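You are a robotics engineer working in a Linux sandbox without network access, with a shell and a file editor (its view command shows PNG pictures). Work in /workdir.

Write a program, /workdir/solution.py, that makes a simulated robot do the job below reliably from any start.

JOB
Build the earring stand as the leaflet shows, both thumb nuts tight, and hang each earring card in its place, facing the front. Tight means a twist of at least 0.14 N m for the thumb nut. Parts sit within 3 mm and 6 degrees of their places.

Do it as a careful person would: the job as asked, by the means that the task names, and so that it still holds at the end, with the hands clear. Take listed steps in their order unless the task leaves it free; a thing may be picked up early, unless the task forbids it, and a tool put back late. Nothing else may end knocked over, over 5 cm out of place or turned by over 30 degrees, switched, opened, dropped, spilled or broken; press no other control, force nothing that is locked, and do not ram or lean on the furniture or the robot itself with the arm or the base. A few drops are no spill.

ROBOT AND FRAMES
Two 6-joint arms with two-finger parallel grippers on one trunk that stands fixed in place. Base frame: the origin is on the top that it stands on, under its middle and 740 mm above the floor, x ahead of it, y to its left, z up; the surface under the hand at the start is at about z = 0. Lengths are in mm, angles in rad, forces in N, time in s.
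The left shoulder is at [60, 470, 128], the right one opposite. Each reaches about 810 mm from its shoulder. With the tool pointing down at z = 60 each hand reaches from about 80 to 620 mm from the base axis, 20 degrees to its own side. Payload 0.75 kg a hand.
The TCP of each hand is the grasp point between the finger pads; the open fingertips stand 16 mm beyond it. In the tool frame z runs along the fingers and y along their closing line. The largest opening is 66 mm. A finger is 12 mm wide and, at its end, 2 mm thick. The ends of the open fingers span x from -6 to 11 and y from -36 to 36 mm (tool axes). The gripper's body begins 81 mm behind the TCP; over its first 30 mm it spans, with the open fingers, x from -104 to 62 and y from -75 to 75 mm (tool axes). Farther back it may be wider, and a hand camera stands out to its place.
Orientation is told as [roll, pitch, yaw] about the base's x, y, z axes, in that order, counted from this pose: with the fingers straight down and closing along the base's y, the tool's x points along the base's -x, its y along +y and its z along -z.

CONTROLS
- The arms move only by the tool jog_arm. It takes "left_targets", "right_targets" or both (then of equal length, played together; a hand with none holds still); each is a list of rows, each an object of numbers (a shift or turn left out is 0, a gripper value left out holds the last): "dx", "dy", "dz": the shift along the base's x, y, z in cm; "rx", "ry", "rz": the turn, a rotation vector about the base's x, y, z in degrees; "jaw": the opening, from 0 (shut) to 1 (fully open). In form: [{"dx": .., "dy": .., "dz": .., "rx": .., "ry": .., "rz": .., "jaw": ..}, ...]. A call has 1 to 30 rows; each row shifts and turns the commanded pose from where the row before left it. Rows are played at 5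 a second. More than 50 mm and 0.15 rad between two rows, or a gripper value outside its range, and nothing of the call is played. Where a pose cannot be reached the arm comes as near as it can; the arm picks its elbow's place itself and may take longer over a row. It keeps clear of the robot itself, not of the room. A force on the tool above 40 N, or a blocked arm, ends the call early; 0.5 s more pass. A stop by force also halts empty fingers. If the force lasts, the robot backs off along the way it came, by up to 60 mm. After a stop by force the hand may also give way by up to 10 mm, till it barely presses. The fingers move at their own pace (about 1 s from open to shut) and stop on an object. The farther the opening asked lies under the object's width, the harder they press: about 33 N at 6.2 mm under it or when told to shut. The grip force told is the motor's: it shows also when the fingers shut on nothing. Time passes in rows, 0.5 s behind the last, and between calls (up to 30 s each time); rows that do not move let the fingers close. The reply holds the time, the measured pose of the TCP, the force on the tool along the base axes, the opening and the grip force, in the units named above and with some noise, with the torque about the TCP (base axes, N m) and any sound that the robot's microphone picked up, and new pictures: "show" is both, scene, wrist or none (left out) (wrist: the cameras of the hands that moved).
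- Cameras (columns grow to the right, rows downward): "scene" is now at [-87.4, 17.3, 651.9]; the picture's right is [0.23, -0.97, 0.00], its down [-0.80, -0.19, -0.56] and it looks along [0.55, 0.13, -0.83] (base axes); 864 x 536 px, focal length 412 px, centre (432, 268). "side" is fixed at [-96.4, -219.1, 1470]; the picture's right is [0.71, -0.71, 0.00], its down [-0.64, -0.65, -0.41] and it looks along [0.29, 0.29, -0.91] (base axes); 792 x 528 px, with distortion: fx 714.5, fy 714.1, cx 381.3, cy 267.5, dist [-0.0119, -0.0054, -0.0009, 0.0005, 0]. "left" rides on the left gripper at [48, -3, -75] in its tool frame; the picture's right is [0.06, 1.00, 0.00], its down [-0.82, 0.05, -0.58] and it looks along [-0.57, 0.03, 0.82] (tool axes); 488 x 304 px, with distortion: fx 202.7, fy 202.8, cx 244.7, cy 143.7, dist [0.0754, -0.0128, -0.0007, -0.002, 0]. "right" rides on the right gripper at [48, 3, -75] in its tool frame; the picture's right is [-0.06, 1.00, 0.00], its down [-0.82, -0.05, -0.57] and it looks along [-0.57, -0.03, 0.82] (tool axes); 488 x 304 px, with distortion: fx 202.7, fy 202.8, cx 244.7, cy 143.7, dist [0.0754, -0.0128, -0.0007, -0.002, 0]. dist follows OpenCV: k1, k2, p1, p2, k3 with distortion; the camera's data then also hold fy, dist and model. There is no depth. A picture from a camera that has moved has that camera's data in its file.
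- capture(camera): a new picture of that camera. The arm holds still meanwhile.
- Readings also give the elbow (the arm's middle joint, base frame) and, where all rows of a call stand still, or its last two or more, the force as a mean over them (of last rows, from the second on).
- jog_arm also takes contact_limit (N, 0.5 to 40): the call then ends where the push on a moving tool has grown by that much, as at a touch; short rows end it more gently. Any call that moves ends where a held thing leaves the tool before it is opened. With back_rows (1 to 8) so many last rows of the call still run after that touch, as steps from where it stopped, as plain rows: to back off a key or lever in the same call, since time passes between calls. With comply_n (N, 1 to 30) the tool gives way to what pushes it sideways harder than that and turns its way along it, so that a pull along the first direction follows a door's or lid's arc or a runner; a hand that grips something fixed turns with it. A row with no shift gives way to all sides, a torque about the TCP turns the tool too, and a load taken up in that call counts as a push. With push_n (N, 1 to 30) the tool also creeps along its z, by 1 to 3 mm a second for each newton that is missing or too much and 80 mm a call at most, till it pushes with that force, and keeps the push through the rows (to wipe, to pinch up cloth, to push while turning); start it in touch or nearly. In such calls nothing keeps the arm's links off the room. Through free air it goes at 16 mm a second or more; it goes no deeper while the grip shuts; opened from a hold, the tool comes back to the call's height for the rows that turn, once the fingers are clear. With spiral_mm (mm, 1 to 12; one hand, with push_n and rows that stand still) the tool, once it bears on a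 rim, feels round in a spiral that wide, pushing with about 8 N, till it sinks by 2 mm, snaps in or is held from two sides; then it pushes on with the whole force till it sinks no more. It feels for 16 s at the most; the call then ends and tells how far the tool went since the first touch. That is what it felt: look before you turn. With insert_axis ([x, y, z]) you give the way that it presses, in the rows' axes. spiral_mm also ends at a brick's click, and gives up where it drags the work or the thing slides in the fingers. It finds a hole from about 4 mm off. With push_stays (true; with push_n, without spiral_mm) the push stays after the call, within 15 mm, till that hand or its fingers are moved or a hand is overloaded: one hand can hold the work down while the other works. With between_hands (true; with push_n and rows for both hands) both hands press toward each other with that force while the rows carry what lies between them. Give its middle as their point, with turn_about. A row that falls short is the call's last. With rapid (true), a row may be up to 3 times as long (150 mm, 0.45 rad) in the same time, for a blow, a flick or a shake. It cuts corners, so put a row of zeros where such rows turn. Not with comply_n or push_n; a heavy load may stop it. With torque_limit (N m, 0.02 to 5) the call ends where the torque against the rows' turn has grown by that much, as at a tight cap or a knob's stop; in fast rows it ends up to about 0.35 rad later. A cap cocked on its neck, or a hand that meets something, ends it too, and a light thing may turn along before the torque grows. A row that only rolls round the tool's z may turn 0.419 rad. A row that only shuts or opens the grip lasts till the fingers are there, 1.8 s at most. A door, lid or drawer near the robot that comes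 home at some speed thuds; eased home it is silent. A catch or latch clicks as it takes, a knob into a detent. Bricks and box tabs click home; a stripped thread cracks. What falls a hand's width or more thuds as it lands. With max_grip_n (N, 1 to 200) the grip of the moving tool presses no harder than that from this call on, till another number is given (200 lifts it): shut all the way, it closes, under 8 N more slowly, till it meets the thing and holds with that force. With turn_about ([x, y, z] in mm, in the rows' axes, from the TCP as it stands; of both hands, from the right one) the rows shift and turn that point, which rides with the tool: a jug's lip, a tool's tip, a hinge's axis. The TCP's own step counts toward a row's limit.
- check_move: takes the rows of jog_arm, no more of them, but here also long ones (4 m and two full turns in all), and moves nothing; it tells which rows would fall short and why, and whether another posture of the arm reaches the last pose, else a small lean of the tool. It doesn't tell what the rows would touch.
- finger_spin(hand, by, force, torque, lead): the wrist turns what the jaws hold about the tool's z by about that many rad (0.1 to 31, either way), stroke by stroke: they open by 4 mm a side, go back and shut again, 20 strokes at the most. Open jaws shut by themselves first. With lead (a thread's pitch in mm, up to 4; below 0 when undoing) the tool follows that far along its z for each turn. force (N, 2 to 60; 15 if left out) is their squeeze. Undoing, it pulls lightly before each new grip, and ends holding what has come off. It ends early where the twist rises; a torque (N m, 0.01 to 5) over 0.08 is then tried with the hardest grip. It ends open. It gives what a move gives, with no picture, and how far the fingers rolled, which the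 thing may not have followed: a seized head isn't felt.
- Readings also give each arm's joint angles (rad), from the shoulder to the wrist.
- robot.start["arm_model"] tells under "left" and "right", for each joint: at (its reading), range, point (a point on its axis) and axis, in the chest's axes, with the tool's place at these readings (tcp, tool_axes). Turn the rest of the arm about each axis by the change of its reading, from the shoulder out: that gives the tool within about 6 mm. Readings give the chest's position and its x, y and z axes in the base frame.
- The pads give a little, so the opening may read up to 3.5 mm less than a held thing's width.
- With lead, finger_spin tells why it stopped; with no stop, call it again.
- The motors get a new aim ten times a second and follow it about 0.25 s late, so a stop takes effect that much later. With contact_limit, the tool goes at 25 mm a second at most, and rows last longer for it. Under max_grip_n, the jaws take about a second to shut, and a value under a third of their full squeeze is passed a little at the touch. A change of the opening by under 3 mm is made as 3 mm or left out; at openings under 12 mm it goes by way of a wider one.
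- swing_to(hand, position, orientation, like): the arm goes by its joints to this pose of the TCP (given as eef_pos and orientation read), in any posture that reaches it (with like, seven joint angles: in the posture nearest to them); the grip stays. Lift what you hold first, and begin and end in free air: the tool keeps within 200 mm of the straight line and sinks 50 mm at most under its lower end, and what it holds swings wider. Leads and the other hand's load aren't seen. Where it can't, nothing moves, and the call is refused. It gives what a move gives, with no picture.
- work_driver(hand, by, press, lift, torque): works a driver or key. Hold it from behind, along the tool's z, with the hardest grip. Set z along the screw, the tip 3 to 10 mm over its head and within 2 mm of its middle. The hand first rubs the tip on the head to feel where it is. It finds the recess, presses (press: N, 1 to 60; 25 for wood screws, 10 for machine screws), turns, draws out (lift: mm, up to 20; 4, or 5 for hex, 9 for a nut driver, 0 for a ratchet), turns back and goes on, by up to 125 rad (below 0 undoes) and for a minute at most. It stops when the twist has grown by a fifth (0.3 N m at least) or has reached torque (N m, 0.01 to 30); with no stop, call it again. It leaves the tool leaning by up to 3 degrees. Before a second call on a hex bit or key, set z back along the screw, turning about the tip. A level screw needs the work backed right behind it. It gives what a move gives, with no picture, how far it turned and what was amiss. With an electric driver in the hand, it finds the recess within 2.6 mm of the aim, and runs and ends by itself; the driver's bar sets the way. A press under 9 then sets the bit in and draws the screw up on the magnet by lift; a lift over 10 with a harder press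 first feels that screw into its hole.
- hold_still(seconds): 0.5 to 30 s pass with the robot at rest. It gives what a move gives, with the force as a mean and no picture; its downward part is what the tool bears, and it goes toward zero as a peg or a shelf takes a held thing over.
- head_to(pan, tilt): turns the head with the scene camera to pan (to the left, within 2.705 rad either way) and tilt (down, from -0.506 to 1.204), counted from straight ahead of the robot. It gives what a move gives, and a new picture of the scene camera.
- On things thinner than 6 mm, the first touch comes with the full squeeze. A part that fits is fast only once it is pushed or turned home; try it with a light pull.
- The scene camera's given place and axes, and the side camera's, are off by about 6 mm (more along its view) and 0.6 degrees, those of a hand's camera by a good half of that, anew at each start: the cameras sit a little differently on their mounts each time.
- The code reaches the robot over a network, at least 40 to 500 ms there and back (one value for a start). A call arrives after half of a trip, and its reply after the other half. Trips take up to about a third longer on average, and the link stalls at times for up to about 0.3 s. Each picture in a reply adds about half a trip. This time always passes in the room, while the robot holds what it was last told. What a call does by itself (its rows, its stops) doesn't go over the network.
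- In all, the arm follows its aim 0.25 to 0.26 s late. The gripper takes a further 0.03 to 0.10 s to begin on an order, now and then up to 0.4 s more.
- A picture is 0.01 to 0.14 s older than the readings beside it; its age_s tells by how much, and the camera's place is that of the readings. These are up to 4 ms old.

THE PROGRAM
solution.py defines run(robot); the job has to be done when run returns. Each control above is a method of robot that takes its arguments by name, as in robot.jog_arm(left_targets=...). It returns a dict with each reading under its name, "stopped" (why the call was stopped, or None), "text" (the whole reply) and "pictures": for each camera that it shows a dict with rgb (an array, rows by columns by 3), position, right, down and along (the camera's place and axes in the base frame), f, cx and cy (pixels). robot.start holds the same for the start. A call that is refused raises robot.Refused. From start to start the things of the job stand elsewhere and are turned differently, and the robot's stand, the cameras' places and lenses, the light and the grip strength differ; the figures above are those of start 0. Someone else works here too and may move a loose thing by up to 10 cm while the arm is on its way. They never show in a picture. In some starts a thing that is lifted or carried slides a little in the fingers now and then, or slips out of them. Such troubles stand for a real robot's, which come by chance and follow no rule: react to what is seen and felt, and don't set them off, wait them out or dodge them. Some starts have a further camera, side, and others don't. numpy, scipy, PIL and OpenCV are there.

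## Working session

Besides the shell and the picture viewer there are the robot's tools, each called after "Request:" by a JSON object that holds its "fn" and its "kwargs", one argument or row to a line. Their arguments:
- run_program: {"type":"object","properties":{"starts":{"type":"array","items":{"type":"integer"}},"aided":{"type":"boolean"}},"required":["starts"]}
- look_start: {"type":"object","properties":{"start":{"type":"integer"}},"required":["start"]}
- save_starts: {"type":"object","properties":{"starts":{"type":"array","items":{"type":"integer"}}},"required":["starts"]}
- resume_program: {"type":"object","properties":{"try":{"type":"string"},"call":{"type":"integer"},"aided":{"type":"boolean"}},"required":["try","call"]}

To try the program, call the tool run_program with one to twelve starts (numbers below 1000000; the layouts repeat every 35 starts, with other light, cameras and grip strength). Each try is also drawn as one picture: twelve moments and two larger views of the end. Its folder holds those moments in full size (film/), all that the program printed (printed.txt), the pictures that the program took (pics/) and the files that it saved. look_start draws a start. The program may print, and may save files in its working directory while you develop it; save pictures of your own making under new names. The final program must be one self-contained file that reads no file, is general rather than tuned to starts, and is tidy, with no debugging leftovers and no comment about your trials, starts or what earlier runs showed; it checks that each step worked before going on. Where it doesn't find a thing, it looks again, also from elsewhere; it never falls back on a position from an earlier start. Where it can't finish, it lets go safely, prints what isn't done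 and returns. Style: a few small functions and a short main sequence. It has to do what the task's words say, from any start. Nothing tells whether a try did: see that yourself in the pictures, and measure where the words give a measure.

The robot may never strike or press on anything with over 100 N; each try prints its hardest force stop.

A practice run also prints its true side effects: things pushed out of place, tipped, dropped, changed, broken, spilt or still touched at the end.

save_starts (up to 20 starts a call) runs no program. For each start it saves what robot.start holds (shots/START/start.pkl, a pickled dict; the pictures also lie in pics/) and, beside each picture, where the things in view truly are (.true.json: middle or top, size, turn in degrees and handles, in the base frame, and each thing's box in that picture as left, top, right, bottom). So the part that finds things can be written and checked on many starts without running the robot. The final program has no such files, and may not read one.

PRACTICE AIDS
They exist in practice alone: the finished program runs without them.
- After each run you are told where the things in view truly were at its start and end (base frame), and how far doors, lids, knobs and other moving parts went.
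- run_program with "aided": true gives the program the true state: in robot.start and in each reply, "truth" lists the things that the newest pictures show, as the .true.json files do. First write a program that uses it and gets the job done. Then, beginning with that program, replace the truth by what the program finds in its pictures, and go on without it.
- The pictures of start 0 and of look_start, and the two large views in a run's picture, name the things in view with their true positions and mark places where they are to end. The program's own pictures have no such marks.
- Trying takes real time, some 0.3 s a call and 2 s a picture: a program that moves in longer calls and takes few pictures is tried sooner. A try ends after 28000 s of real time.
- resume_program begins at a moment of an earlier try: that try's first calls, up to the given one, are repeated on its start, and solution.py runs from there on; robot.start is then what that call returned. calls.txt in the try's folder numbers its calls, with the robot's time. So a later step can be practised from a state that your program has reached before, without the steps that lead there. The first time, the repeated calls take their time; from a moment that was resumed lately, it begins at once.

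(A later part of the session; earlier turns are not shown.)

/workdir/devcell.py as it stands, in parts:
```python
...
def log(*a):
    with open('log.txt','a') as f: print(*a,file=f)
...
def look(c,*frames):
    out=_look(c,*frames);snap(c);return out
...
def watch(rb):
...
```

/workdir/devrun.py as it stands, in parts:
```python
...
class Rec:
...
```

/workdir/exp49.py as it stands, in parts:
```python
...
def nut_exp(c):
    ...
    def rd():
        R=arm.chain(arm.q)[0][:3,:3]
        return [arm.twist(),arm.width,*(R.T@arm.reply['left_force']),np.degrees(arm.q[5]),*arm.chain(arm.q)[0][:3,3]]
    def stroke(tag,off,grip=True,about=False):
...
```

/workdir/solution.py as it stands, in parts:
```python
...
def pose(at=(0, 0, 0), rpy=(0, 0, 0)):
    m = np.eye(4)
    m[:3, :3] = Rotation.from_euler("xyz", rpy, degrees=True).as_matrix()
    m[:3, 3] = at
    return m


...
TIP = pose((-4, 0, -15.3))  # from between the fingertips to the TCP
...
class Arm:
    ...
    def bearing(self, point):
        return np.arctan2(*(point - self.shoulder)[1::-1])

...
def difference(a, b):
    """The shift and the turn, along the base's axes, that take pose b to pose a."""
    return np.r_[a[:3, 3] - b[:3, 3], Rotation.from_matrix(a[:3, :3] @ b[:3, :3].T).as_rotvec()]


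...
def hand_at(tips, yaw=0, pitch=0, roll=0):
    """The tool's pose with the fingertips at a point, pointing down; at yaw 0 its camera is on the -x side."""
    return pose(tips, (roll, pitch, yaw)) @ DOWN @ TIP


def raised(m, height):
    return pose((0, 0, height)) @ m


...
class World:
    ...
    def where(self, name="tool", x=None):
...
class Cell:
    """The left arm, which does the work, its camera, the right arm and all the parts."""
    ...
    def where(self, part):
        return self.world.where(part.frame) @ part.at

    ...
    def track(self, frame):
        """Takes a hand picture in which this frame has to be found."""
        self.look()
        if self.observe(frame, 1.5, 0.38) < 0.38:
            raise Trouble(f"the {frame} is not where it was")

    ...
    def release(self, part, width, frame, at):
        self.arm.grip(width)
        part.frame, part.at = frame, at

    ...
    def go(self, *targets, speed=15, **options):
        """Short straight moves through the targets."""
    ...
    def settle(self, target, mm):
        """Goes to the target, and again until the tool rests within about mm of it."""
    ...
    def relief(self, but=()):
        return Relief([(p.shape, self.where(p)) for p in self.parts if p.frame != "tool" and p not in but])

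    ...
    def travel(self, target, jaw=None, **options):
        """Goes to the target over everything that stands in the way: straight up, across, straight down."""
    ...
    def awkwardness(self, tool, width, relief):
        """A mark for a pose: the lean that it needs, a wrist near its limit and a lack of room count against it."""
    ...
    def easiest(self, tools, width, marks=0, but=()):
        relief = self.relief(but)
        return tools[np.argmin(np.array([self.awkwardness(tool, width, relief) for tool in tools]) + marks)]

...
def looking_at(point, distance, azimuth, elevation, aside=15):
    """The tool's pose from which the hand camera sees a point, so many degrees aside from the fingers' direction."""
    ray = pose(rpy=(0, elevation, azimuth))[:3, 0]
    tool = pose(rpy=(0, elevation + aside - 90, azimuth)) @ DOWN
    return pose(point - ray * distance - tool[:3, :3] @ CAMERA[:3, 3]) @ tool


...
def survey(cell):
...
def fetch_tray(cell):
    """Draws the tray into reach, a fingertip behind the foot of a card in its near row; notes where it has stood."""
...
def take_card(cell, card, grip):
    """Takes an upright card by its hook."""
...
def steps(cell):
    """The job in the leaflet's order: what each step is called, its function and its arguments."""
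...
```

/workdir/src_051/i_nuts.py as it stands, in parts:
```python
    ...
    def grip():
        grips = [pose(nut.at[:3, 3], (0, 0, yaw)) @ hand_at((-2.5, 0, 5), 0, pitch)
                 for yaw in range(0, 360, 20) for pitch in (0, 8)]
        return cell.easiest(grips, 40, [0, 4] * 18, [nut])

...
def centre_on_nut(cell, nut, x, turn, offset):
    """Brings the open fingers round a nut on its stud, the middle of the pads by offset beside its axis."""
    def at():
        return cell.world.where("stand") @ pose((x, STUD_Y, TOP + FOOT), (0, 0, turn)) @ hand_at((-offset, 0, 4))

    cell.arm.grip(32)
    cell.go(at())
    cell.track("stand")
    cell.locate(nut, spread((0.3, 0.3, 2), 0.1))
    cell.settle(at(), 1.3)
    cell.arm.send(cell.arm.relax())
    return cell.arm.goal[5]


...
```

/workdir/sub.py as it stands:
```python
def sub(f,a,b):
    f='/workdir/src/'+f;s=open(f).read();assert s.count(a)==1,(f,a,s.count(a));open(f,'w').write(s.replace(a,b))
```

View /workdir/runs/051_start93/film.png

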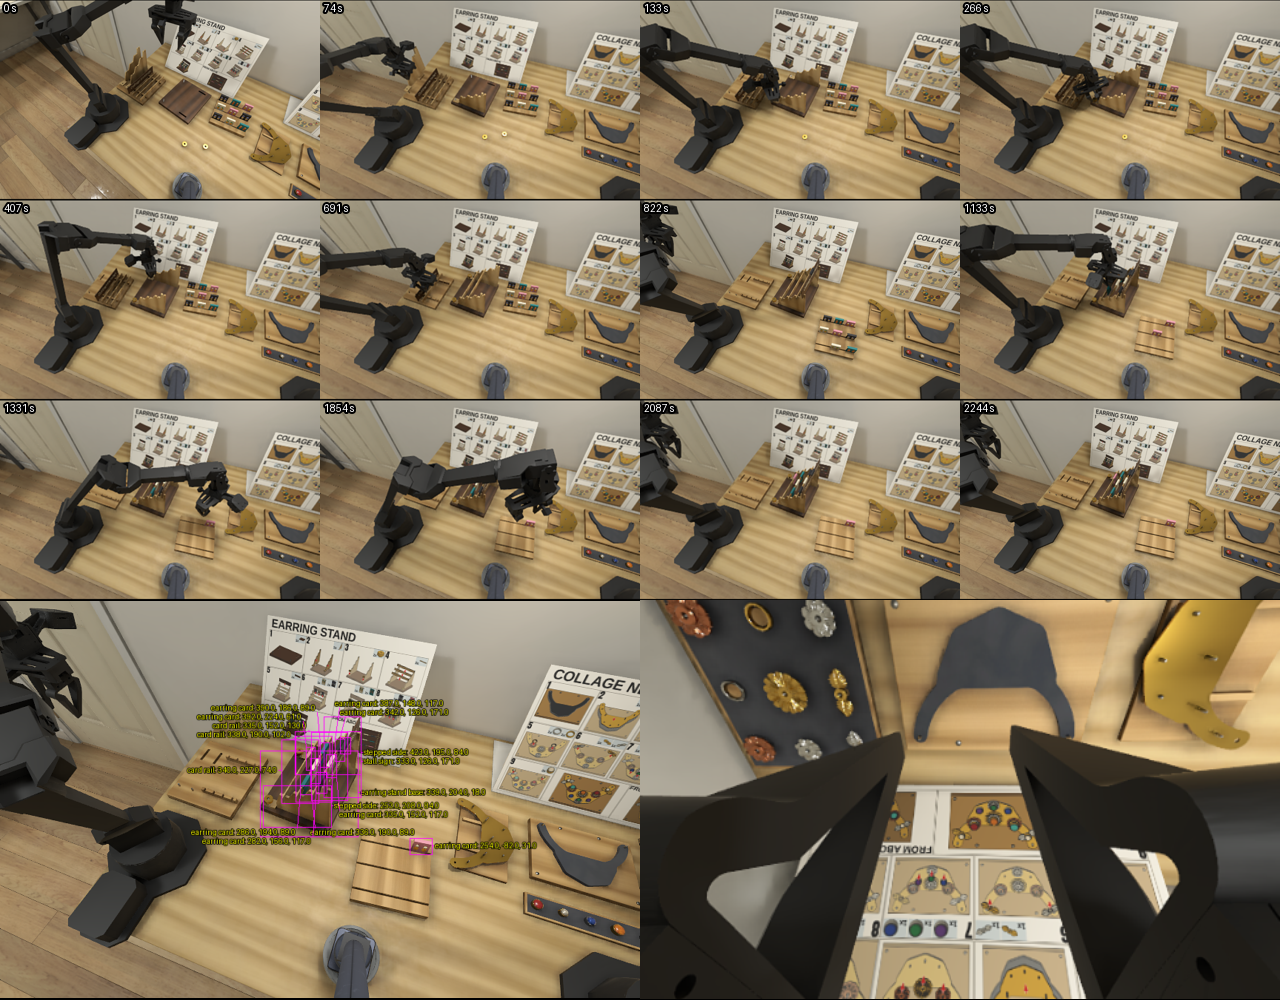

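```bash
cd /workdir && cat src/d_arm.py src/e_world.py && sed -n 1,132p src/a_geom.py | grep -n "^def \|^class \|^[A-Z_]* *[=,]\|    def " 
```

```text
# ---------------------------------------------------------------- the arm

DOWN = np.diag([-1., 1, -1, 1])
CAMERA = pose((48, -3, -75)) @ from_vec(np.r_[0, 0, 0, np.radians([-28.06, -26.44, 83.61])])
TIP = pose((-4, 0, -15.3))  # from between the fingertips to the TCP
JOINTS = [0, 1, 3, 4, 5, 6]
BANDS = np.radians([0.2, 0.5, 0.4, 0.1, 0.12, 0.25])  # how far each joint stops short of its aim


class Trouble(Exception):
    """A step did not work."""


class Arm:
    """Moves an arm along paths of joint angles. It learns how far the joints sag and lag, and aims ahead by that."""

    def __init__(self, robot, hand):
        self.robot, self.hand = robot, hand
        model = robot.start["arm_model"][hand]
        chest = np.array(robot.start["chest position"])
        self.zero, self.range = np.array(model["at"])[JOINTS], np.array(model["range"])[JOINTS]
        self.axes, self.points = unit(np.array(model["axis"])[JOINTS]), np.array(model["point"])[JOINTS] + chest
        self.home = pose(model["tcp"] + chest)
        self.home[:3, :3] = Rotation.from_matrix(np.array(model["tool_axes"]).T).as_matrix()
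        self.shoulder = self.points[1]
        self.read(robot.start)
        self.lag = np.r_[np.zeros(6), np.radians([1, 0.5]), BANDS]
        self.doubt = np.diag(np.r_[np.zeros(6), np.radians([0.4, 0.3]), BANDS / 3] ** 2)
        self.restart()

    def chain(self, q):
        """The tool's pose at these joint angles, and how it shifts and turns with each of them."""
        r, t, axes, points = np.eye(3), np.zeros(3), [], []
        for axis, point, angle in zip(self.axes, self.points, q - self.zero):
            axes.append(r @ axis)
            points.append(r @ point + t)
            turn = cv2.Rodrigues(axis * angle)[0]
            r, t = r @ turn, t + r @ (point - turn @ point)
        m = np.eye(4)
        m[:3, :3], m[:3, 3] = r @ self.home[:3, :3], r @ self.home[:3, 3] + t
        return m, np.c_[np.cross(axes, m[:3, 3] - np.array(points)), axes].T

    def bearing(self, point):
        return np.arctan2(*(point - self.shoulder)[1::-1])

    def posture(self, tool, q=None):
        """The joint angles for a pose: those nearest to q, or else with the elbow up."""
        if q is None:
            swing = self.bearing(tool[:3, 3])
            q = np.array([swing, 0.3, 1.3, 0, 1.5, swing - turn_about_z(tool @ DOWN)])
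            q[[0, 5]] *= self.axes[0, 2]
        for _ in range(14):
            m, jacobian = self.chain(q)
            step = np.linalg.solve(jacobian, difference(tool, m))
            q = q + step * min(1, 0.5 / max(abs(step).max(), 1e-9))
            if abs(step).max() < 2e-3:
                return np.r_[q[:5], wrap(q[5])]
        raise Trouble("a pose is out of the arm's reach")

    def read(self, reply):
        self.reply, self.width = reply, reply[self.hand + "_grip_width"]
        tool = pose(reply[self.hand + "_eef_pos"], np.degrees(reply[self.hand + "_orientation"])) @ DOWN
        self.q = np.array(reply[self.hand + "_joint angles"])[JOINTS]
        if self.q[2] > 0.3:  # a stretched arm's pose tells little about its joints
            with suppress(Trouble):
                self.q = self.posture(tool, self.q)

    def paced(self, waypoints, speed):
        """Joint angles, row by row, that lead through the waypoints, easing in and out."""
        waypoints = np.array([self.goal, *waypoints])
        places = np.array([self.chain(q)[0][:3, 3] for q in waypoints])
        lengths, turns = norm(np.diff(places, axis=0), axis=1), abs(np.diff(waypoints, axis=0)).max(1)
        times = np.r_[0, np.cumsum(np.maximum(lengths / speed, turns / 0.125) + 1e-6)]
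        count = int(np.ceil(times[-1] + min(times[-1], 2)))
        pace = np.minimum(np.minimum(np.arange(count) + 1, count - np.arange(count)), 3)
        return np.array([np.interp(np.cumsum(pace) / pace.sum() * times[-1], times, j) for j in waypoints.T]).T

    def lags(self, q):
        """What each figure of the lag adds to the joints' aim: an offset of the command, sag and friction."""
        tool, jacobian = self.chain(q)
        axes, sag = np.eye(6), np.zeros((6, 2))
        axes[3:, 3:], sag[1, 0], sag[2, 1] = tool[:3, :3], jacobian[2, 1] / 500, jacobian[2, 2] / 300
        return np.c_[np.linalg.solve(jacobian, axes), sag, np.diag(self.way)]

    def restart(self):
        """At first, and after a stop, the arm is aimed about where it is."""
        self.goal, self.way, self.missed = self.q, np.zeros(6), np.zeros(6)
        self.lag[:6], self.doubt[:6], self.doubt[:, :6] = 0, 0, 0
        self.doubt[:6, :6] = spread(2.5, 0.7)
        self.command = self.chain(self.q + self.lags(self.q) @ self.lag)[0]

    def rows(self, path, nudge=0):
        """The rows that take the arm's goal along a path."""
        rows = []
        for q in path:
            moving = abs(q - self.goal) > 8e-4
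            self.goal, self.way = np.where(moving, q, self.goal), np.where(moving, np.sign(q - self.goal), self.way)
            before, self.command = self.command, self.chain(self.goal + self.lags(self.goal) @ self.lag + nudge)[0]
            step = difference(self.command, before)
            parts = int(max(norm(step[:3]) / 49, norm(step[3:]) / 0.148)) + 1
            rows += [row(step / parts) for _ in range(parts)]
        return rows

    def roll(self, angle, rate):
        """The rows that turn the last joint alone to this angle, by rate degrees each."""
        turn = self.chain(self.goal + self.lags(self.goal)[:, 6:] @ self.lag[6:])[1][3:, 5] * (angle - self.goal[5])
        self.command[:3, :3] = Rotation.from_rotvec(turn).as_matrix() @ self.command[:3, :3]
        self.goal, count = np.r_[self.goal[:5], angle], int(norm(turn) / np.radians(rate)) + 1
        return [row(np.r_[0, 0, 0, turn / count]) for _ in range(count)]

    def relax(self):
        """The rows that leave the arm resting where it is, pulling in no direction."""
        self.goal, self.way = self.q, np.zeros(6)
        return self.rows([self.q])

    def send(self, rows, **options):
        """Plays rows; tells whether they ran to their end."""
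        rows = rows + [{}]
        for k in range(0, len(rows), 30):
            self.read(self.robot.jog_arm(**{self.hand + "_targets": rows[k:k + 30]}, **options))
            if self.reply["stopped"] or "out of reach" in self.reply["text"]:
                self.restart()
                return False
        return True

    def follow(self, path, jaw=None, pressing=False, nudge=0):
        """Plays a path. When pressing, the aim stays beyond where the tool has come to rest."""
        start, rows = self.q, self.rows(path, nudge) or [{}]
        if jaw is not None:
            rows[len(rows) // 2].update(opening(jaw))
        if not self.send(rows):
            raise Trouble("a move was cut short: " + (self.reply["stopped"] or "out of reach"))
        if not pressing:
            self.missed, h = wrap(self.goal - self.q), self.lags(self.goal)
            noise = np.where(abs(self.q - start) > 0.01, 0.0035, 0.01) + np.maximum(abs(self.missed) - 0.02, 0)
            gain = self.doubt @ h.T @ inv(h @ self.doubt @ h.T + np.diag(noise ** 2))
            self.lag, self.doubt = self.lag + gain @ (self.missed + nudge), self.doubt - gain @ h @ self.doubt
            self.doubt[:6, :6] += spread(0.15, 0.03)
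            self.goal = self.q

    def swing(self, tool, like):
        """Goes by the joints to a pose, in a posture like the given one."""
        turns = Rotation.from_matrix((tool @ DOWN)[:3, :3]).as_euler("xyz")
        self.read(self.robot.swing_to(hand=self.hand, position=tool[:3, 3].tolist(), orientation=turns.tolist(),
                                      like=np.insert(self.posture(tool, like), 2, 0).tolist()))
        self.restart()

    def grip(self, width, force=200):
        self.send([opening(width)], max_grip_n=force)

    def twist(self):
        """The torque against a clockwise turn of the fingers."""
        return -self.chain(self.q)[0][:3, 2] @ self.reply[self.hand + "_torque"]


def row(step):
    return dict(zip(("dx", "dy", "dz", "rx", "ry", "rz"), np.r_[step[:3] / 10, np.degrees(step[3:])].tolist()))


def opening(width):
    return {"jaw": min(width / 66, 1.)}


def difference(a, b):
    """The shift and the turn, along the base's axes, that take pose b to pose a."""
    return np.r_[a[:3, 3] - b[:3, 3], Rotation.from_matrix(a[:3, :3] @ b[:3, :3].T).as_rotvec()]


def turn_about_z(m):
    return np.arctan2(m[1, 0], m[0, 0])


def upright(m):
    return pose(m[:3, 3], (0, 0, np.degrees(turn_about_z(m))))


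def tilt(m):
    """By how many degrees a pose's z axis leans."""
    return np.degrees(np.arccos(np.clip(m[2, 2], -1, 1)))


def wrap(angle):
    return (angle + np.pi) % (2 * np.pi) - np.pi


def hand_at(tips, yaw=0, pitch=0, roll=0):
    """The tool's pose with the fingertips at a point, pointing down; at yaw 0 its camera is on the -x side."""
    return pose(tips, (roll, pitch, yaw)) @ DOWN @ TIP


def raised(m, height):
    return pose((0, 0, height)) @ m


# ---------------------------------------------------------------- where things are

class World:
    """A Kalman filter over the errors of the arm's readings, the hand camera's mount and the places of
    the frames that hold the parts. Every fit in a hand picture refines all of them."""

    OFFSET, FLEX, SHIFT, MOUNT, PLAY = slice(0, 6), slice(6, 8), slice(8, 11), slice(11, 17), slice(17, 26)
    FLAT = ("stand", "rack", "tray")  # these lie on the table; the right hand and a stray part may be turned any way
    FRAMES = {name: slice(26 + 6 * k, 32 + 6 * k) for k, name in enumerate(FLAT + ("vise", "stray"))}
    PLAY_SIZE = np.r_[np.radians([0.1, 0.1, 0.15, 0.4, 0.3, 0.2]), 0.5, 0.5, 0.7]

    def __init__(self, arm):
        self.arm, self.x, self.seen_at, self.origins = arm, np.zeros(56), arm.q, {}
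        self.cov = np.diag(np.r_[np.radians([1.5, 1.5, 2, 2, 3, 3, 0.5, 0.5]), [2] * 3, [3] * 3,
                                 np.radians([0.5] * 3), self.PLAY_SIZE, [0] * 30] ** 2)

    def put(self, name, m, mm, deg):
        s = self.FRAMES[name]
        self.origins[name] = raised(upright(m), -m[2, 3]) if name in self.FLAT else m
        self.x[s], self.cov[s], self.cov[:, s] = 0, 0, 0
        self.loosen(name, mm, deg)

    def loosen(self, name, mm, deg):
        s = self.FRAMES[name]
        self.cov[s, s] += spread((mm, mm, 0), (0, 0, deg)) if name in self.FLAT else spread(mm, deg)

    def error(self, q, x):
        flex = np.r_[0, x[self.FLEX] * (np.sin(q[1]), np.sin(q[1] + q[2]) - 1), 0, 0, 0]
        return x[self.OFFSET] + x[self.PLAY][:6] + flex

    def shift(self, x):
        return pose(x[self.SHIFT] + x[self.PLAY][6:])

    def tool_at(self, q, x=None):
        x = self.x if x is None else x
        return self.shift(x) @ self.arm.chain(q + self.error(q, x))[0]

    def joints(self, tool):
        """What the joints read when the tool truly is at this pose."""
        q = self.arm.posture(inv(self.shift(self.x)) @ tool)
        q -= self.error(q - self.error(q, self.x), self.x)
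        if q[2] < 0.36 or (q[:5] < self.arm.range[:5, 0]).any() or (q[:5] > self.arm.range[:5, 1] - 0.02).any():
            raise Trouble("a pose is out of the arm's reach")
        return np.r_[q[:5], wrap(q[5])]

    def where(self, name="tool", x=None):
        x = self.x if x is None else x
        if name == "table":
            return np.eye(4)
        if name in self.FRAMES:
            return self.origins[name] @ from_vec(x[self.FRAMES[name]])
        tool = self.tool_at(self.arm.q, x)
        return tool if name == "tool" else tool @ from_vec(x[self.MOUNT]) @ CAMERA

    def seen(self, name, x=None):
        return inv(self.where("camera", x)) @ self.where(name, x)

    def forget_play(self):
        keep = np.ones(len(self.x))
        keep[self.PLAY] = 0.97 * np.exp(-abs(self.arm.q - self.seen_at).max() / 0.4)
        self.x, self.cov, self.seen_at = self.x * keep, self.cov * np.outer(keep, keep), self.arm.q
        self.cov[self.PLAY, self.PLAY] += np.diag((1 - keep[self.PLAY] ** 2) * self.PLAY_SIZE ** 2)

    def doubt(self, name):
        guess = self.seen(name)
        h = np.array([to_vec(inv(guess) @ self.seen(name, self.x + d)) for d in np.eye(len(self.x)) * 1e-5]).T * 1e5
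        return guess, h, h @ self.cov @ h.T + spread(0.1, 0.04)

    def observe(self, view, name, shape, others, least):
        guess, h, cov = self.doubt(name)
        fit = Fit(view, shape, guess, cov, others)
        if fit.share >= least:
            gain = self.cov @ h.T @ inv(cov)
            self.x = self.x + gain @ to_vec(inv(guess) @ fit.pose)
            self.cov = self.cov - gain @ (cov - fit.cov) @ gain.T
        return fit.share


21:def pose(at=(0, 0, 0), rpy=(0, 0, 0)):
28:def from_vec(v):
35:def to_vec(m):
39:def place(m, points):
43:def adjoint(m):
49:def spread(mm, deg):
54:def moved(cov, m):
58:def unit(v):
64:class Shape:
67:    def __init__(self, faces=(), edges=()):
70:    def __add__(self, other):
73:    def at(self, m):
79:    def points(self):
89:    def middle(self):
93:def loft(lower, upper, colour):
109:def plate(outline, axis, lo, hi, colour):
114:def rectangle(x0, x1, y0, y1):
118:def circle(x, y, r, n=16):
123:def box(x0, x1, y0, y1, z0, z1, colour):
127:def patch(outline, z, colour):
```

```bash
cd /workdir && cat sol.sh devcell.py exp_vise.py t84.py; cat src/g_survey.py | sed -n 1,103p
```

```text
#!/bin/bash
# sol.sh "args of main" [module]
cat > /workdir/solution.py <<X
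import sys; sys.path.insert(0,'/workdir')
from ${2:-devcell} import main
def run(robot): main(robot$1)
X
"development harness: logging, overlays, checkpoints"
import sys; sys.path.insert(0,'/workdir')
import dev,copy
from dev import *
from devrun import Rec
from exlib import aim
P=lambda t:pose(t['centre'][:2]+[0],(0,0,t['yaw']))
def log(*a):
    with open('log.txt','a') as f: print(*a,file=f)
def d6(m): v=to_vec(m);return np.r_[v[:3],np.degrees(v[3:])]
_look,_observe,_locate,_follow,_grip=Cell.look,Cell.observe,Cell.locate,Arm.follow,Arm.grip
def snap(c):
    W=c.world
    pickle.dump((c.robot.n,W.where('camera'),W.where(),c.arm.width,[(p.name,p.frame,c.where(p)) for p in c.parts]),open('states.pkl','ab'))
def look(c,*frames):
    out=_look(c,*frames);snap(c);return out
def observe(c,frame,*a,**k):
    W=c.world;g=inv(W.where())@W.where(frame);r=_observe(c,frame,*a,**k);e=difference(inv(g),inv(W.where(frame))@W.where())
    log(c.robot.n,'  observe',frame,'%.2f'%r,-e[:3].round(1),-np.degrees(e[3:]).round(1));return r
def locate(c,part,*a,**k):
    g=part.at;r=_locate(c,part,*a,**k);log(c.robot.n,'  locate',part.name,part.frame,r,'%.2f/%d'%(dev.LAST.share,dev.LAST.count),d6(inv(g)@part.at).round(1));snap(c);return r
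def follow(a,path,*b,**k):
    _follow(a,path,*b,**k)
    if len(path):
        e=difference(a.chain(a.q)[0],a.chain(path[-1])[0])
        log(a.robot.n,a.hand[0],'t%.0f'%a.reply['time'],'rows',len(path),a.chain(a.q)[0][:3,3].round(),'err',e[:3].round(1),np.degrees(e[3:]).round(1),'F',a.reply[a.hand+'_force'],'w',a.width,a.reply['stopped'] or '')
_send=Arm.send
def send(a,rows,**k):
    r=_send(a,rows,**k);t=[l for l in a.reply['text'].split('\n') if 'heard' in l]
    if t or not r or (rows and all(x.get('dx',0)==0 for x in rows) and sum(x.get('rz',0) for x in rows)<-1): log(a.robot.n,'send t%.0f'%a.reply['time'],'j6 %.0f twist %.2f'%(np.degrees(a.q[5]),a.twist()),a.width,(a.reply['stopped'] or '')[:75],*t)
    return r
Arm.send=send
def grip(a,*b,**k):
    _grip(a,*b,**k);log(a.robot.n,'grip',b,a.width,a.reply[a.hand+'_finger_force'])
_fit=Fit.__init__
def fit(f,*a,**k): _fit(f,*a,**k);dev.LAST=f
Fit.__init__=fit
Cell.look,Cell.observe,Cell.locate,Arm.follow,Arm.grip=look,observe,locate,follow,grip
def checkpoint(c,tag,quiet=False):
    rb=c.robot;n=rb.n;c.robot=c.arm.robot=None;v,c.view=c.view,None
    if hasattr(c,'right'): c.right.robot=None
    pickle.dump((n,c),open('cp_%s.pkl'%tag,'wb'));c.robot=c.arm.robot=rb;c.view=v
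    if hasattr(c,'right'): c.right.robot=rb
    if not quiet: print('checkpoint',tag,n)
def restore(robot,d,tag):
    n,c=pickle.load(open('/workdir/runs/%s/cp_%s.pkl'%(d,tag),'rb'));rb=Rec(robot,n);c.robot=c.arm.robot=rb
    W=c.world
    if len(W.x)==35:
        k=np.r_[:26,26,27,31,32,33,37,38,39,43];x,cov=np.zeros(56),np.zeros((56,56));W.origins={}
        for j,f in enumerate(W.FLAT):
            v=W.x[26+3*j:29+3*j];W.origins[f]=from_vec([v[0],v[1],0,0,0,v[2]]);T=np.eye(35);T[26+3*j:28+3*j,26+3*j:28+3*j]=W.origins[f][:2,:2].T;W.cov=T@W.cov@T.T
        x[:26]=W.x[:26];cov[np.ix_(k,k)]=W.cov;W.x,W.cov=x,cov
    if not hasattr(c,'right'):
        rb.start={**pickle.load(open('/workdir/runs/%s/rec.pkl'%d,'rb'))[2],**rb.start};c.right=Arm(rb,'right')
        c.world.put('vise',VISE,0,0);c.add('vise',WRIST,'vise');note_vise(c)
        for p in c.parts: p.taken_from=p.sought_at=None
    if hasattr(c,'right'): c.right.robot=rb
    for p in c.parts: p.askew=getattr(p,'askew',False);p.firm=getattr(p,'firm',p.name not in CARDS and (p.name,p.frame)!=('sign','stand'))
    return c
TRAY_ORDER=(('black','cream','teal'),('cream','pink','black'),('black','teal','pink'))
slot=lambda i,j:pose((56*i,56*j,6),(-1.3,0,0))@pose((0,3.15,48.4))
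def aided_cell(robot):
    rb=Rec(robot);c=Cell(rb);c.right=Arm(rb,'right');T=rb.start['truth']
    by=lambda n:[t for t in T if t['name']==n]
    c.world.put('stand',P(by('earring stand base')[0]),3,1)
    c.world.put('rack',P(min(by('stepped side'),key=lambda t:t['centre'][1])),3,1)
    cards=by('earring card');c.world.put('tray',pose([*np.mean([t['centre'][:2] for t in cards],0),0],(0,0,cards[0]['yaw']))@pose((0,-3,0)),3,1)
    c.add('base',BASE,'stand');c.add('rack',RACK,'rack');c.add('tray',TRAY,'tray')
    for x in (0,-40): c.add('side',SIDE,'rack',pose((x,-2,16)))
    for x in (114,88,62): c.add('rail',RAIL,'rack',pose((x,-8,22),(0,0,90)))
    c.add('sign',SIGN,'rack',pose((36,-8,22),(0,0,90)))
    for j,r in enumerate(TRAY_ORDER):
        for i,k in enumerate(r): c.add(k,CARDS[k],'tray',slot(i-1,j-1))
    return c
def right_to(c,m,**k):
    a=c.right;a.follow(a.paced([a.posture(m)],35),**k)
def show(c,t,d,az,el):
    try: right_to(c,aim(t,d,az,el,18),show='wrist')
    except Trouble: log('unreachable show')
def calib(c):
    S=c.world.where('stand')
    c.travel(aim(S[:3,3],260,0,75,15));c.look('tool','stand','rack','tray')
    c.travel(aim(S[:3,3],230,60,70,15),jaw=35);c.look('tool','stand','rack')
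    c.travel(aim(S[:3,3],240,-80,70,15),jaw=66);c.look('stand','tray')
def watch(rb):
    "logs true jumps of things between pictures (aided runs)"
    put=rb.put;last={}
    def put2(name,kw,r):
        put(name,kw,r)
        for t in r.get('truth') or []:
            if t['name']=='earring stand base':
                p=np.r_[t['centre'][:2],t['yaw']]
                if 'p' in last and norm(p-last['p'])>3: log(rb.n,'TRUE base moved',(p-last['p']).round())
                last['p']=p
    rb.put=put2;return rb
NAMES={'side':'stepped side','rail':'card rail','sign':'stall sign',**{k:'earring card' for k in CARDS}}
def dump(c,part,far,near,found):
    T=[t for t in c.robot.last.get('truth') or [] if t['name']==NAMES.get(part.name)];m=c.where(part);p=c.middle(part)
    V=lambda S:[(cv2.imencode('.png',s.view.rgb)[1],s.view.valid,s.view.focal,s.view.centre,s.view.pose) for s in S]
    pickle.dump(dict(name=part.name,far=V(far),near=V(near),centre=part.sought_at,m=m,found=found,truth=T,tool=inv(c.world.where('camera'))@c.world.where(),parts=[(q.name,q.frame,c.where(q)) for q in c.parts if q is not part],right=c.right.width),open('search_%d.pkl'%c.robot.n,'wb'))
    t=min(T,key=lambda t:norm(p-t['centre'])) if T else None
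    log(c.robot.n,'NEAR',part.name,len(near),[round(float(s),2) for s,_ in found],p.round(),'tilt %.0f'%tilt(m),'TRUE',t and ((p-t['centre']).round(),t['tilt']))
FOUND=[];_refined,_closely,_pick,_put=dev.refined,dev.look_closely,dev.pick_up,World.put
def refined(*a): r=_refined(*a);FOUND.append(r);return r
def look_closely(c,part,sights):
    n=len(sights);log(c.robot.n,'FAR',[round(float(s),2) for s,_ in FOUND]);FOUND.clear()
    r=_closely(c,part,sights);dump(c,part,sights[:n],sights[n:],list(FOUND));FOUND.clear();return r
def pick_up(c,part,hold,width):
    log(c.robot.n,'HOLD',width,d6(hold@inv(TIP))[:3].round(),round(tilt(c.where(part)@hold@DOWN)),round(picking_mark(c,part,hold,width,c.relief([part]))),part.name!='nut' and passing(part,hold,width)[::2]);return _pick(c,part,hold,width)
def put(W,name,m,mm,deg):
    if name in W.FLAT and name in W.origins and mm==8: log(W.arm.robot.n,'MOVED',name,d6(inv(W.where(name))@m).round())
    return _put(W,name,m,mm,deg)
dev.refined,dev.look_closely,dev.pick_up,World.put=refined,look_closely,pick_up,put
_lc=dev.locate_card
def locate_card(c,card,*a,**k):
    g=card.at;r=_lc(c,card,*a,**k);log(c.robot.n,'  card',card.name,card.frame,r,d6(inv(g)@card.at).round(1));snap(c);return r
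dev.locate_card=locate_card
def main(robot,start=None,until=99,TRIES=5,ks=None,before=None):
    import traceback
    out=[]
    def say(*a):
        log(c.robot.n,*a)
        if a[0].startswith('Not done'): out.append(a[0])
        if a[0]=='Trouble:': out.append('%d:%s'%(k,str(a[1]).replace('a move was cut short: stopped in row','')[:44]))
    dev.print=say;dev.d6=d6;dev.TRIES=TRIES;k=0
    c=None
    try:
        if start:
            c=restore(robot,*start);watch(c.robot);k=start[1]
        else: c=Cell(watch(Rec(robot)));survey(c)
        S=steps(c)
        for k in ks or range(k,min(until,len(S))):
            log(c.robot.n,'STEP',k,S[k][1].__name__);checkpoint(c,k,quiet=True)
            if before: before(c,k)
            attempt(c,*S[k][1:])
        out.append('DONE')
    except (Trouble,Failure) as e: out.append('FAILED %d@%d'%(k,c.robot.n))
    except Exception as e: log(traceback.format_exc());out.append('CRASH %d %r'%(k,e))
    try:
        import judge
        out.append(judge.judge(c.robot.capture(camera='scene').get('truth') or []))
    except Exception as e: out.append(repr(e))
    print(out)
"dev: injected drops at the given steps, with recovery"
from devcell import *
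import devcell,traceback
INJ={'on':None}
_travel=Cell.travel
def travel(c,target,jaw=None,**k):
    if INJ['on'] is not None and any(p.frame=='tool' for p in c.parts): INJ['now']=INJ['on'];INJ['on']=None
    return _travel(c,target,jaw,**k)
Cell.travel=travel
_fol=Arm.follow
def follow(a,path,*b,**k):
    if INJ.get('now') is not None:
        d=np.cumsum(norm(np.diff([a.chain(q)[0][:3,3] for q in [a.goal,*path]],axis=0),axis=1))
        j=min(int(np.searchsorted(d,INJ['now'])),len(path)-3);INJ['now']=None
        rows=a.rows(path[:j+4])+[{}]*3
        j=max(j-1,0);rows[j].update(opening(a.width+10));rows[min(j+5,len(rows)-1)].update(opening(0))
        a.send(rows+[{}]*4);a.goal=a.q
        raise Trouble('injected drop')
    return _fol(a,path,*b,**k)
Arm.follow=follow
def main(robot,plan):
    "plan: start -> (steps, {step: mm along the travel})"
    s=int(os.getcwd().split('start')[-1]);ks,drop=plan[s]
    def before(c,k): INJ['on']=drop.get(k)
    devcell.main(robot,ks=ks,before=before,TRIES=4)
"where real drops landed, in the stand's frame"
from cardset import *
for f in sorted(glob.glob('runs/0[34]*/log.txt')):
    if 'left the tool' not in open(f).read(): continue
    d=f[:-8];R=loadall(d+'/rec.pkl');R=[(a,b,{k:v for k,v in c.items() if k!='pictures'}) for a,b,c in R];g=None
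    for n,(name,kw,r) in enumerate(R):
        if 'left_eef_pos' not in r: continue
        rows=kw.get('left_targets') or []
        if any(x.get('jaw')==0 for x in rows) and not any('rz' in x for x in rows): g=r
        if r.get('stopped') and 'left the tool' in r['stopped'] and g and 6<g['left_grip_width']<9:
            T=[q[2]['truth'] for q in R[n+1:n+14] if q[2].get('truth')]
            B=[t for q in R[max(n-30,0):n+14] for t in q[2].get('truth') or [] if t['name']=='earring stand base']
            if not B: continue
            S=inv(pose(B[-1]['centre'][:2]+[0],(0,0,B[-1]['yaw'])))
            fallen={tuple(place(S,t['centre']).round()) for tt in T[:6] for t in tt if t['name']=='earring card' and (t.get('tilt') or 0)>20}
            print(d[5:],n,'grip',place(S,g['left_eef_pos']).round(),'stop',place(S,r['left_eef_pos']).round(),r['stopped'].split()[3],'/',len(rows),'yaw',B[-1]['yaw'],'fallen',[np.array(x).astype(int).tolist() for x in fallen][:3])
# ---------------------------------------------------------------- finding things

TRAY_ROWS = [("black", "cream", "teal"), ("cream", "pink", "black"), ("black", "teal", "pink")]
ASIDE, PARKED = (200, 640, 270), (330, -450, 240)  # where the left and the right hand are out of the way
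MIDAIR = (300, 300, 300)  # where the left hand waits while the right one moves


def tray_slot(column, row):
    return pose((56 * (column - 1), 56 * (row - 1), 6), (-4, 0, 0)) @ pose((0, 3.15, 48.4))


def list_parts(cell):
    cell.add("base", BASE, "stand")
    cell.add("rack", RACK, "rack")
    cell.add("tray", TRAY, "tray")
    for x in (0, -40):
        cell.add("side", SIDE, "rack", pose((x, -2, 16)))
    for x in (114, 88, 62):
        cell.add("rail", RAIL, "rack", pose((x, -8, 22), (0, 0, 90)))
    cell.add("sign", SIGN, "rack", pose((36, -8, 22), (0, 0, 90)))
    for row, colours in enumerate(TRAY_ROWS):
        for column, colour in enumerate(colours):
            cell.add(colour, CARDS[colour], "tray", tray_slot(column, row))


def clear_view(arm, position):
    """Takes a hand up and out of the head camera's way."""
    arm.follow(arm.paced([arm.q - (0, 0.15, 0, 0, -0.15, 0), arm.posture(pose(position) @ DOWN)], 38), jaw=66)


def head_view(cell, pan):
    reply = cell.robot.head_to(pan=pan, tilt=0.98)
    cell.arm.read(reply)
    return View(reply["pictures"]["scene"])


def shape_of(cell, frame):
    return sum((part.shape.at(part.at) for part in cell.parts if part.frame == frame), Shape())


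def seen_from(cell, view, but=None):
    return [(part.shape, inv(view.pose) @ cell.where(part)) for part in cell.parts
            if part.frame != but and part.frame in ("table", *cell.world.origins)]


def looking_at(point, distance, azimuth, elevation, aside=15):
    """The tool's pose from which the hand camera sees a point, so many degrees aside from the fingers' direction."""
    ray = pose(rpy=(0, elevation, azimuth))[:3, 0]
    tool = pose(rpy=(0, elevation + aside - 90, azimuth)) @ DOWN
    return pose(point - ray * distance - tool[:3, :3] @ CAMERA[:3, 3]) @ tool


def spot(cell, frame, centre):
    """Finds the stand, the rack or the tray with the head camera, turning the head and seeking wider if need be."""
    for pan, reach in ((0.35, 190), (0.1, 260), (0.6, 260)):
        view = head_view(cell, pan)
        m = find(view, shape_of(cell, frame), pose(centre), reach, range(0, 360, 20), seen_from(cell, view, frame))
        if m is not None:
            return cell.world.put(frame, m, 8, 1.5)
    raise Trouble(f"the {frame} is not to be seen")


def overlook(cell):
    """Looks over the stand from three sides, which also shows the errors of the arm's readings."""
    empty = not cell.held()
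    for azimuth, jaw in ((0, 66), (50, 35), (-70, 66)):
        view = looking_at(cell.world.where("stand")[:3, 3], 250, azimuth, 72)
        cell.travel(*cell.cleared([view], 66), jaw=jaw if empty else None)
        cell.look(*["tool"] * empty, *World.FLAT)


def look_round(cell):
    """Takes the hand out of the way and looks whether the stand, the rack or the tray has been moved."""
    cell.travel(pose((260, 480, 320) if cell.held() else ASIDE) @ DOWN)
    view = head_view(cell, 0.35)
    for frame in World.FLAT:
        known = cell.world.where(frame)
        m = find(view, shape_of(cell, frame), known, 130, range(-40, 41, 20), seen_from(cell, view, frame))
        if m is not None and norm(to_vec(inv(known) @ m) / (22, 22, 99, 1, 1, 0.1)) > 1:
            cell.world.put(frame, m, 8, 1.5)
            cell.travel(*cell.cleared([looking_at(m[:3, 3], 250, np.degrees(cell.arm.bearing(m[:3, 3])), 65)]))
            cell.look(frame)
    overlook(cell)


def survey(cell):
    list_parts(cell)
    clear_view(cell.right, PARKED)
    clear_view(cell.arm, ASIDE)
    for frame, centre in (("stand", (320, 200, 0)), ("rack", (350, 470, 0)), ("tray", (400, 0, 0))):
        spot(cell, frame, centre)
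    view = head_view(cell, 0.35)
    others = seen_from(cell, view)
    maps = edge_maps(view, others)
    for m in candidates(view, maps, NUT_FAR, pose((270, 60, 0)), 180, [0])[:2]:
        cell.add("nut", NUT, "table", m)
    m = candidates(view, maps, LEAFLET, pose((500, 200, 0), (0, 0, -90)), 130, [0])[0]
    fit = Fit(view, LEAFLET, inv(view.pose) @ m, spread((10, 15, 2), (5, 0.3, 3)), others)
    cell.add("leaflet", LEAFLET, "table", view.pose @ fit.pose)
    cell.world.put("vise", VISE, 0, 0)
    cell.add("vise", WRIST, "vise")
    note_vise(cell)
    overlook(cell)
```

```bash
cd /workdir && python3 - <<'E'
from sub import sub
sub('i_nuts.py','''    cell.arm.grip(32)
    cell.go(at())
''','''    cell.arm.grip(32)
    if norm(difference(at(), cell.world.where())[:3]) > 25:
        cell.travel(raised(at(), 20))
        cell.track("stand")
    cell.go(at())
''')
E
cat > exp52.py <<'E'
"dev: does a fingertip drag a lying card?"
from devcell import *
import devcell,traceback
def true_card(c,p):
    c.look('stand');T=[t for t in c.robot.last.get('truth') or [] if t['name']=='earring card' and (t.get('tilt') or 0)>40]
    if not T: return None
    t=min(T,key=lambda t:norm(np.array(t['centre'])-p));return t
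def main(robot):
    s=int(os.getcwd().split('start')[-1]);out=[]
    dev.print=lambda *a:log(*a)
    try:
        c=Cell(watch(Rec(robot)));survey(c);S=steps(c);fetch_tray(c)
        for k,lean in ((9,35),(10,-35)):
            card=S[k][2];take_card(c,card,hand_at((0,0,-4),0 if c.awkwardness(c.where(card)@hand_at((0,0,0),0),26,c.relief())<c.awkwardness(c.where(card)@hand_at((0,0,0),180),26,c.relief()) else 180))
            W=c.world.where('stand');b=c.arm.bearing(W[:3,3]);d=np.array([np.cos(b),np.sin(b),0]);n=np.array([-d[1],d[0],0])
            p=W[:3,3]+d*25+n*(25 if k==9 else -25)
            tg=c.easiest([pose(p+(0,0,62),(0,0,np.degrees(b)+y))@pose(rpy=(lean,0,0))@inv(card.at) for y in (0,180,90,-90)],10)
            c.travel(tg);c.release(card,20,'table',pose((0,-300,0)));c.go(raised(c.world.where(),30))
            for pitch,press,off in ((0,3,0),(-30,3,0),(-48,3,0),(-48,7,0)):
                c.travel(looking_at(p+(0,0,16),170,np.degrees(b),60),jaw=66);t=true_card(c,p)
                if not t: out.append('lost');break
                p=np.array(t['centre'],float);log(c.robot.n,'CARD',t)
                sense=1 if (p-W[:3,3])@d>0 or pitch==-48 else -1
                def at(x,z): return hand_at(np.r_[(p-sense*d*x)[:2],z],np.degrees(b),pitch)
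                c.travel(at(0,p[2]+22),jaw=0);c.look('stand');c.settle(at(0,p[2]+12),1.2)
                c.go(at(0,p[2]-press),speed=4,pressing=True);a=(c.world.where()@inv(TIP))[:3,3];F=c.arm.reply['left_force']
                c.go(at(35,p[2]-press),speed=5,pressing=True);e=(c.world.where()@inv(TIP))[:3,3];c.look()
                c.go(raised(c.world.where(),25))
                c.travel(looking_at(p+(0,0,0),170,np.degrees(b),60),jaw=66);t2=true_card(c,p)
                if not t2: out.append('lost');break
                mv=np.array(t2['centre'])-p
                out.append('k%d tilt%.0f z%.0f p%d/%d tipz %.1f>%.1f tip %.0f card %.0f,%.0f yaw%+.0f'%(k,t['tilt'],p[2],pitch,press,a[2],e[2],(a-e)@d*sense,-mv@d*sense,mv@n,t2['yaw']-t['yaw']));log(c.robot.n,out[-1]);p=np.array(t2['centre'],float)
    except Exception as e: log(traceback.format_exc());out.append(repr(e)[:80])
    print('\n'.join(out))
E
./sol.sh "" exp52
```

```text
(no output)
```

Request:
{"fn": "run_program", "kwargs": {
  "starts": [94,98,102],
  "aided": true
}}

```text
start 94: the program ran to its end; ended at 234 s after 115 calls; force stops 1, the hardest at 52 N; side effects: none; picture: runs/052_start94/film.png
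truly, at the start (base frame, mm): earring stand base middle [363.0, 248.0, 18.0], turned -97.0 degrees; stepped side middle [312.0, 566.0, 84.0], turned -92.0 degrees; stepped side middle [310.0, 526.0, 84.0], turned -92.0 degrees; card rail middle [297.0, 413.0, 32.0], turned -2.0 degrees; card rail middle [298.0, 439.0, 32.0], turned -2.0 degrees; card rail middle [300.0, 465.0, 32.0], turned -2.0 degrees; stall sign middle [301.0, 491.0, 45.0], turned -2.0 degrees; earring card middle [381.0, 25.0, 31.0], turned -86.0 degrees; earring card middle [321.0, 77.0, 31.0], turned -86.0 degrees; earring card middle [441.0, -27.0, 31.0], turned -86.0 degrees; earring card middle [329.0, -35.0, 31.0], turned -86.0 degrees; earring card middle [377.0, 81.0, 31.0], turned -86.0 degrees; earring card middle [437.0, 28.0, 31.0], turned -86.0 degrees; earring card middle [385.0, -31.0, 31.0], turned -86.0 degrees; earring card middle [325.0, 21.0, 31.0], turned -86.0 degrees; earring card middle [433.0, 84.0, 31.0], turned -86.0 degrees
truly, at the end (base frame, mm): earring stand base middle [363.0, 248.0, 18.0], turned -97.0 degrees; stepped side middle [312.0, 566.0, 84.0], turned -92.0 degrees; stepped side middle [310.0, 526.0, 84.0], turned -92.0 degrees; card rail middle [297.0, 413.0, 32.0], turned -2.0 degrees; card rail middle [298.0, 439.0, 32.0], turned -2.0 degrees; card rail middle [300.0, 465.0, 32.0], turned -2.0 degrees; stall sign middle [301.0, 491.0, 45.0], turned -2.0 degrees; earring card middle [313.0, 29.0, 31.0], turned -89.0 degrees; earring card middle [377.0, 288.0, 21.0], turned -40.0 degrees; earring card middle [370.0, -23.0, 31.0], turned -89.0 degrees; earring card middle [257.0, -30.0, 31.0], turned -89.0 degrees; earring card middle [312.0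, 86.0, 31.0], turned -89.0 degrees; earring card middle [370.0, 30.0, 31.0], turned -89.0 degrees; earring card middle [313.0, -27.0, 31.0], turned -89.0 degrees; earring card middle [347.0, 227.0, 19.0], turned -126.0 degrees; earring card middle [368.0, 83.0, 31.0], turned -90.0 degrees
k9 tilt85 z21 p0/3 tipz 19.8>20.0 tip 33 card 22,-1 yaw-3
k9 tilt85 z21 p-30/3 tipz 22.8>20.2 tip 35 card 12,-1 yaw-1
k9 tilt85 z21 p-48/3 tipz 24.2>20.5 tip 38 card 2,1 yaw+1
k9 tilt85 z21 p-48/7 tipz 24.0>20.3 tip 38 card 2,-0 yaw-1
k10 tilt80 z19 p0/3 tipz 24.8>18.7 tip 33 card 6,-0 yaw+0
k10 tilt80 z19 p-30/3 tipz 25.5>18.7 tip 38 card 0,-1 yaw-1
Trouble('a move was cut short: stopped in row 11 (left hand): the force on the t

start 98: the program ran to its end; ended at 245 s after 135 calls; force stops 0; side effects: none; picture: runs/052_start98/film.png
truly, at the start (base frame, mm): earring stand base middle [277.0, 191.0, 18.0], turned 89.0 degrees; stepped side middle [332.0, 507.0, 84.0], turned -82.0 degrees; stepped side middle [337.0, 467.0, 84.0], turned -82.0 degrees; card rail middle [344.0, 353.0, 32.0], turned 8.0 degrees; card rail middle [341.0, 379.0, 32.0], turned 8.0 degrees; card rail middle [337.0, 405.0, 32.0], turned 8.0 degrees; stall sign middle [334.0, 430.0, 45.0], turned 8.0 degrees; earring card middle [412.0, -29.0, 31.0], turned -85.0 degrees; earring card middle [351.0, 22.0, 31.0], turned -85.0 degrees; earring card middle [473.0, -79.0, 31.0], turned -85.0 degrees; earring card middle [361.0, -89.0, 31.0], turned -85.0 degrees; earring card middle [407.0, 27.0, 31.0], turned -85.0 degrees; earring card middle [468.0, -24.0, 31.0], turned -85.0 degrees; earring card middle [417.0, -84.0, 31.0], turned -85.0 degrees; earring card middle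 [356.0, -34.0, 31.0], turned -85.0 degrees; earring card middle [463.0, 32.0, 31.0], turned -85.0 degrees
truly, at the end (base frame, mm): earring stand base middle [277.0, 191.0, 18.0], turned 89.0 degrees; stepped side middle [332.0, 507.0, 84.0], turned -82.0 degrees; stepped side middle [337.0, 467.0, 84.0], turned -82.0 degrees; card rail middle [344.0, 353.0, 32.0], turned 8.0 degrees; card rail middle [341.0, 379.0, 32.0], turned 8.0 degrees; card rail middle [337.0, 405.0, 32.0], turned 8.0 degrees; stall sign middle [334.0, 430.0, 45.0], turned 8.0 degrees; earring card middle [412.0, -29.0, 31.0], turned -86.0 degrees; earring card middle [319.0, 204.0, 21.0], turned -52.0 degrees; earring card middle [472.0, -81.0, 31.0], turned -86.0 degrees; earring card middle [361.0, -89.0, 31.0], turned -86.0 degrees; earring card middle [407.0, 27.0, 31.0], turned -86.0 degrees; earring card middle [468.0, -25.0, 31.0], turned -86.0 degrees; earring card middle [416.0, -85.0, 31.0], turned -86.0 degrees; earring card middle [247.0, 187.0, 19.0], turned 130.0 degrees; earring card middle [464.0, 31.0, 31.0], turned -86.0 degrees
k9 tilt85 z21 p0/3 tipz 19.8>16.6 tip 34 card 5,0 yaw+1
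k9 tilt85 z21 p-30/3 tipz 22.8>19.2 tip 36 card 3,-0 yaw+0
k9 tilt85 z21 p-48/3 tipz 24.1>20.8 tip 38 card 2,0 yaw+0
k9 tilt85 z21 p-48/7 tipz 23.9>20.6 tip 37 card 0,0 yaw+0
k10 tilt80 z19 p0/3 tipz 24.3>16.7 tip 34 card 3,-2 yaw-6
k10 tilt80 z19 p-30/3 tipz 27.3>19.5 tip 37 card -3,-1 yaw-2
k10 tilt80 z19 p-48/3 tipz 26.1>27.1 tip 34 card 32,-6 yaw+7
k10 tilt80 z19 p-48/7 tipz 26.0>21.2 tip 37 card 9,-9 yaw+4

start 102: the program ran to its end; ended at 117 s after 62 calls; force stops 1, the hardest at 46 N; side effects: es base is still touched; picture: runs/052_start102/film.png
truly, at the start (base frame, mm): earring stand base middle [363.0, 191.0, 18.0], turned -99.0 degrees; stepped side middle [367.0, 510.0, 84.0], turned -93.0 degrees; stepped side middle [365.0, 470.0, 84.0], turned -93.0 degrees; card rail middle [350.0, 357.0, 32.0], turned -3.0 degrees; card rail middle [352.0, 383.0, 32.0], turned -3.0 degrees; card rail middle [353.0, 409.0, 32.0], turned -3.0 degrees; stall sign middle [355.0, 435.0, 45.0], turned -3.0 degrees; earring card middle [442.0, -37.0, 31.0], turned -91.0 degrees; earring card middle [388.0, 21.0, 31.0], turned -91.0 degrees; earring card middle [497.0, -94.0, 31.0], turned -91.0 degrees; earring card middle [385.0, -91.0, 31.0], turned -91.0 degrees; earring card middle [444.0, 19.0, 31.0], turned -91.0 degrees; earring card middle [498.0, -38.0, 31.0], turned -91.0 degrees; earring card middle [441.0, -93.0, 31.0], turned -91.0 degrees; earring card middle [386.0, -35.0, 31.0], turned -91.0 degrees; earring card middle [500.0, 18.0, 31.0], turned -91.0 degrees
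truly, at the end (base frame, mm): earring stand base middle [363.0, 191.0, 17.0], turned -99.0 degrees; stepped side middle [367.0, 510.0, 84.0], turned -93.0 degrees; stepped side middle [365.0, 470.0, 84.0], turned -93.0 degrees; card rail middle [350.0, 357.0, 32.0], turned -3.0 degrees; card rail middle [352.0, 383.0, 32.0], turned -3.0 degrees; card rail middle [353.0, 409.0, 32.0], turned -3.0 degrees; stall sign middle [355.0, 435.0, 45.0], turned -3.0 degrees; earring card middle [386.0, -24.0, 31.0], turned -97.0 degrees; earring card middle [396.0, 204.0, 21.0], turned -52.0 degrees; earring card middle [435.0, -86.0, 31.0], turned -97.0 degrees; earring card middle [324.0, -73.0, 31.0], turned -97.0 degrees; earring card middle [393.0, 31.0, 31.0], turned -97.0 degrees; earring card middle [442.0, -31.0, 31.0], turned -97.0 degrees; earring card middle [379.0, -80.0, 31.0], turned -97.0 degrees; earring card middle [329.0, -17.0, 31.0], turned -97.0 degrees; earring card middle [448.0, 24.0, 31.0], turned -97.0 degrees
k9 tilt85 z21 p0/3 tipz 20.0>20.0 tip 34 card 21,-2 yaw-5
k9 tilt85 z21 p-30/3 tipz 22.8>20.2 tip 37 card 4,0 yaw+0
Trouble('a move was cut short: stopped in row 8 (left hand): the force on the to
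```

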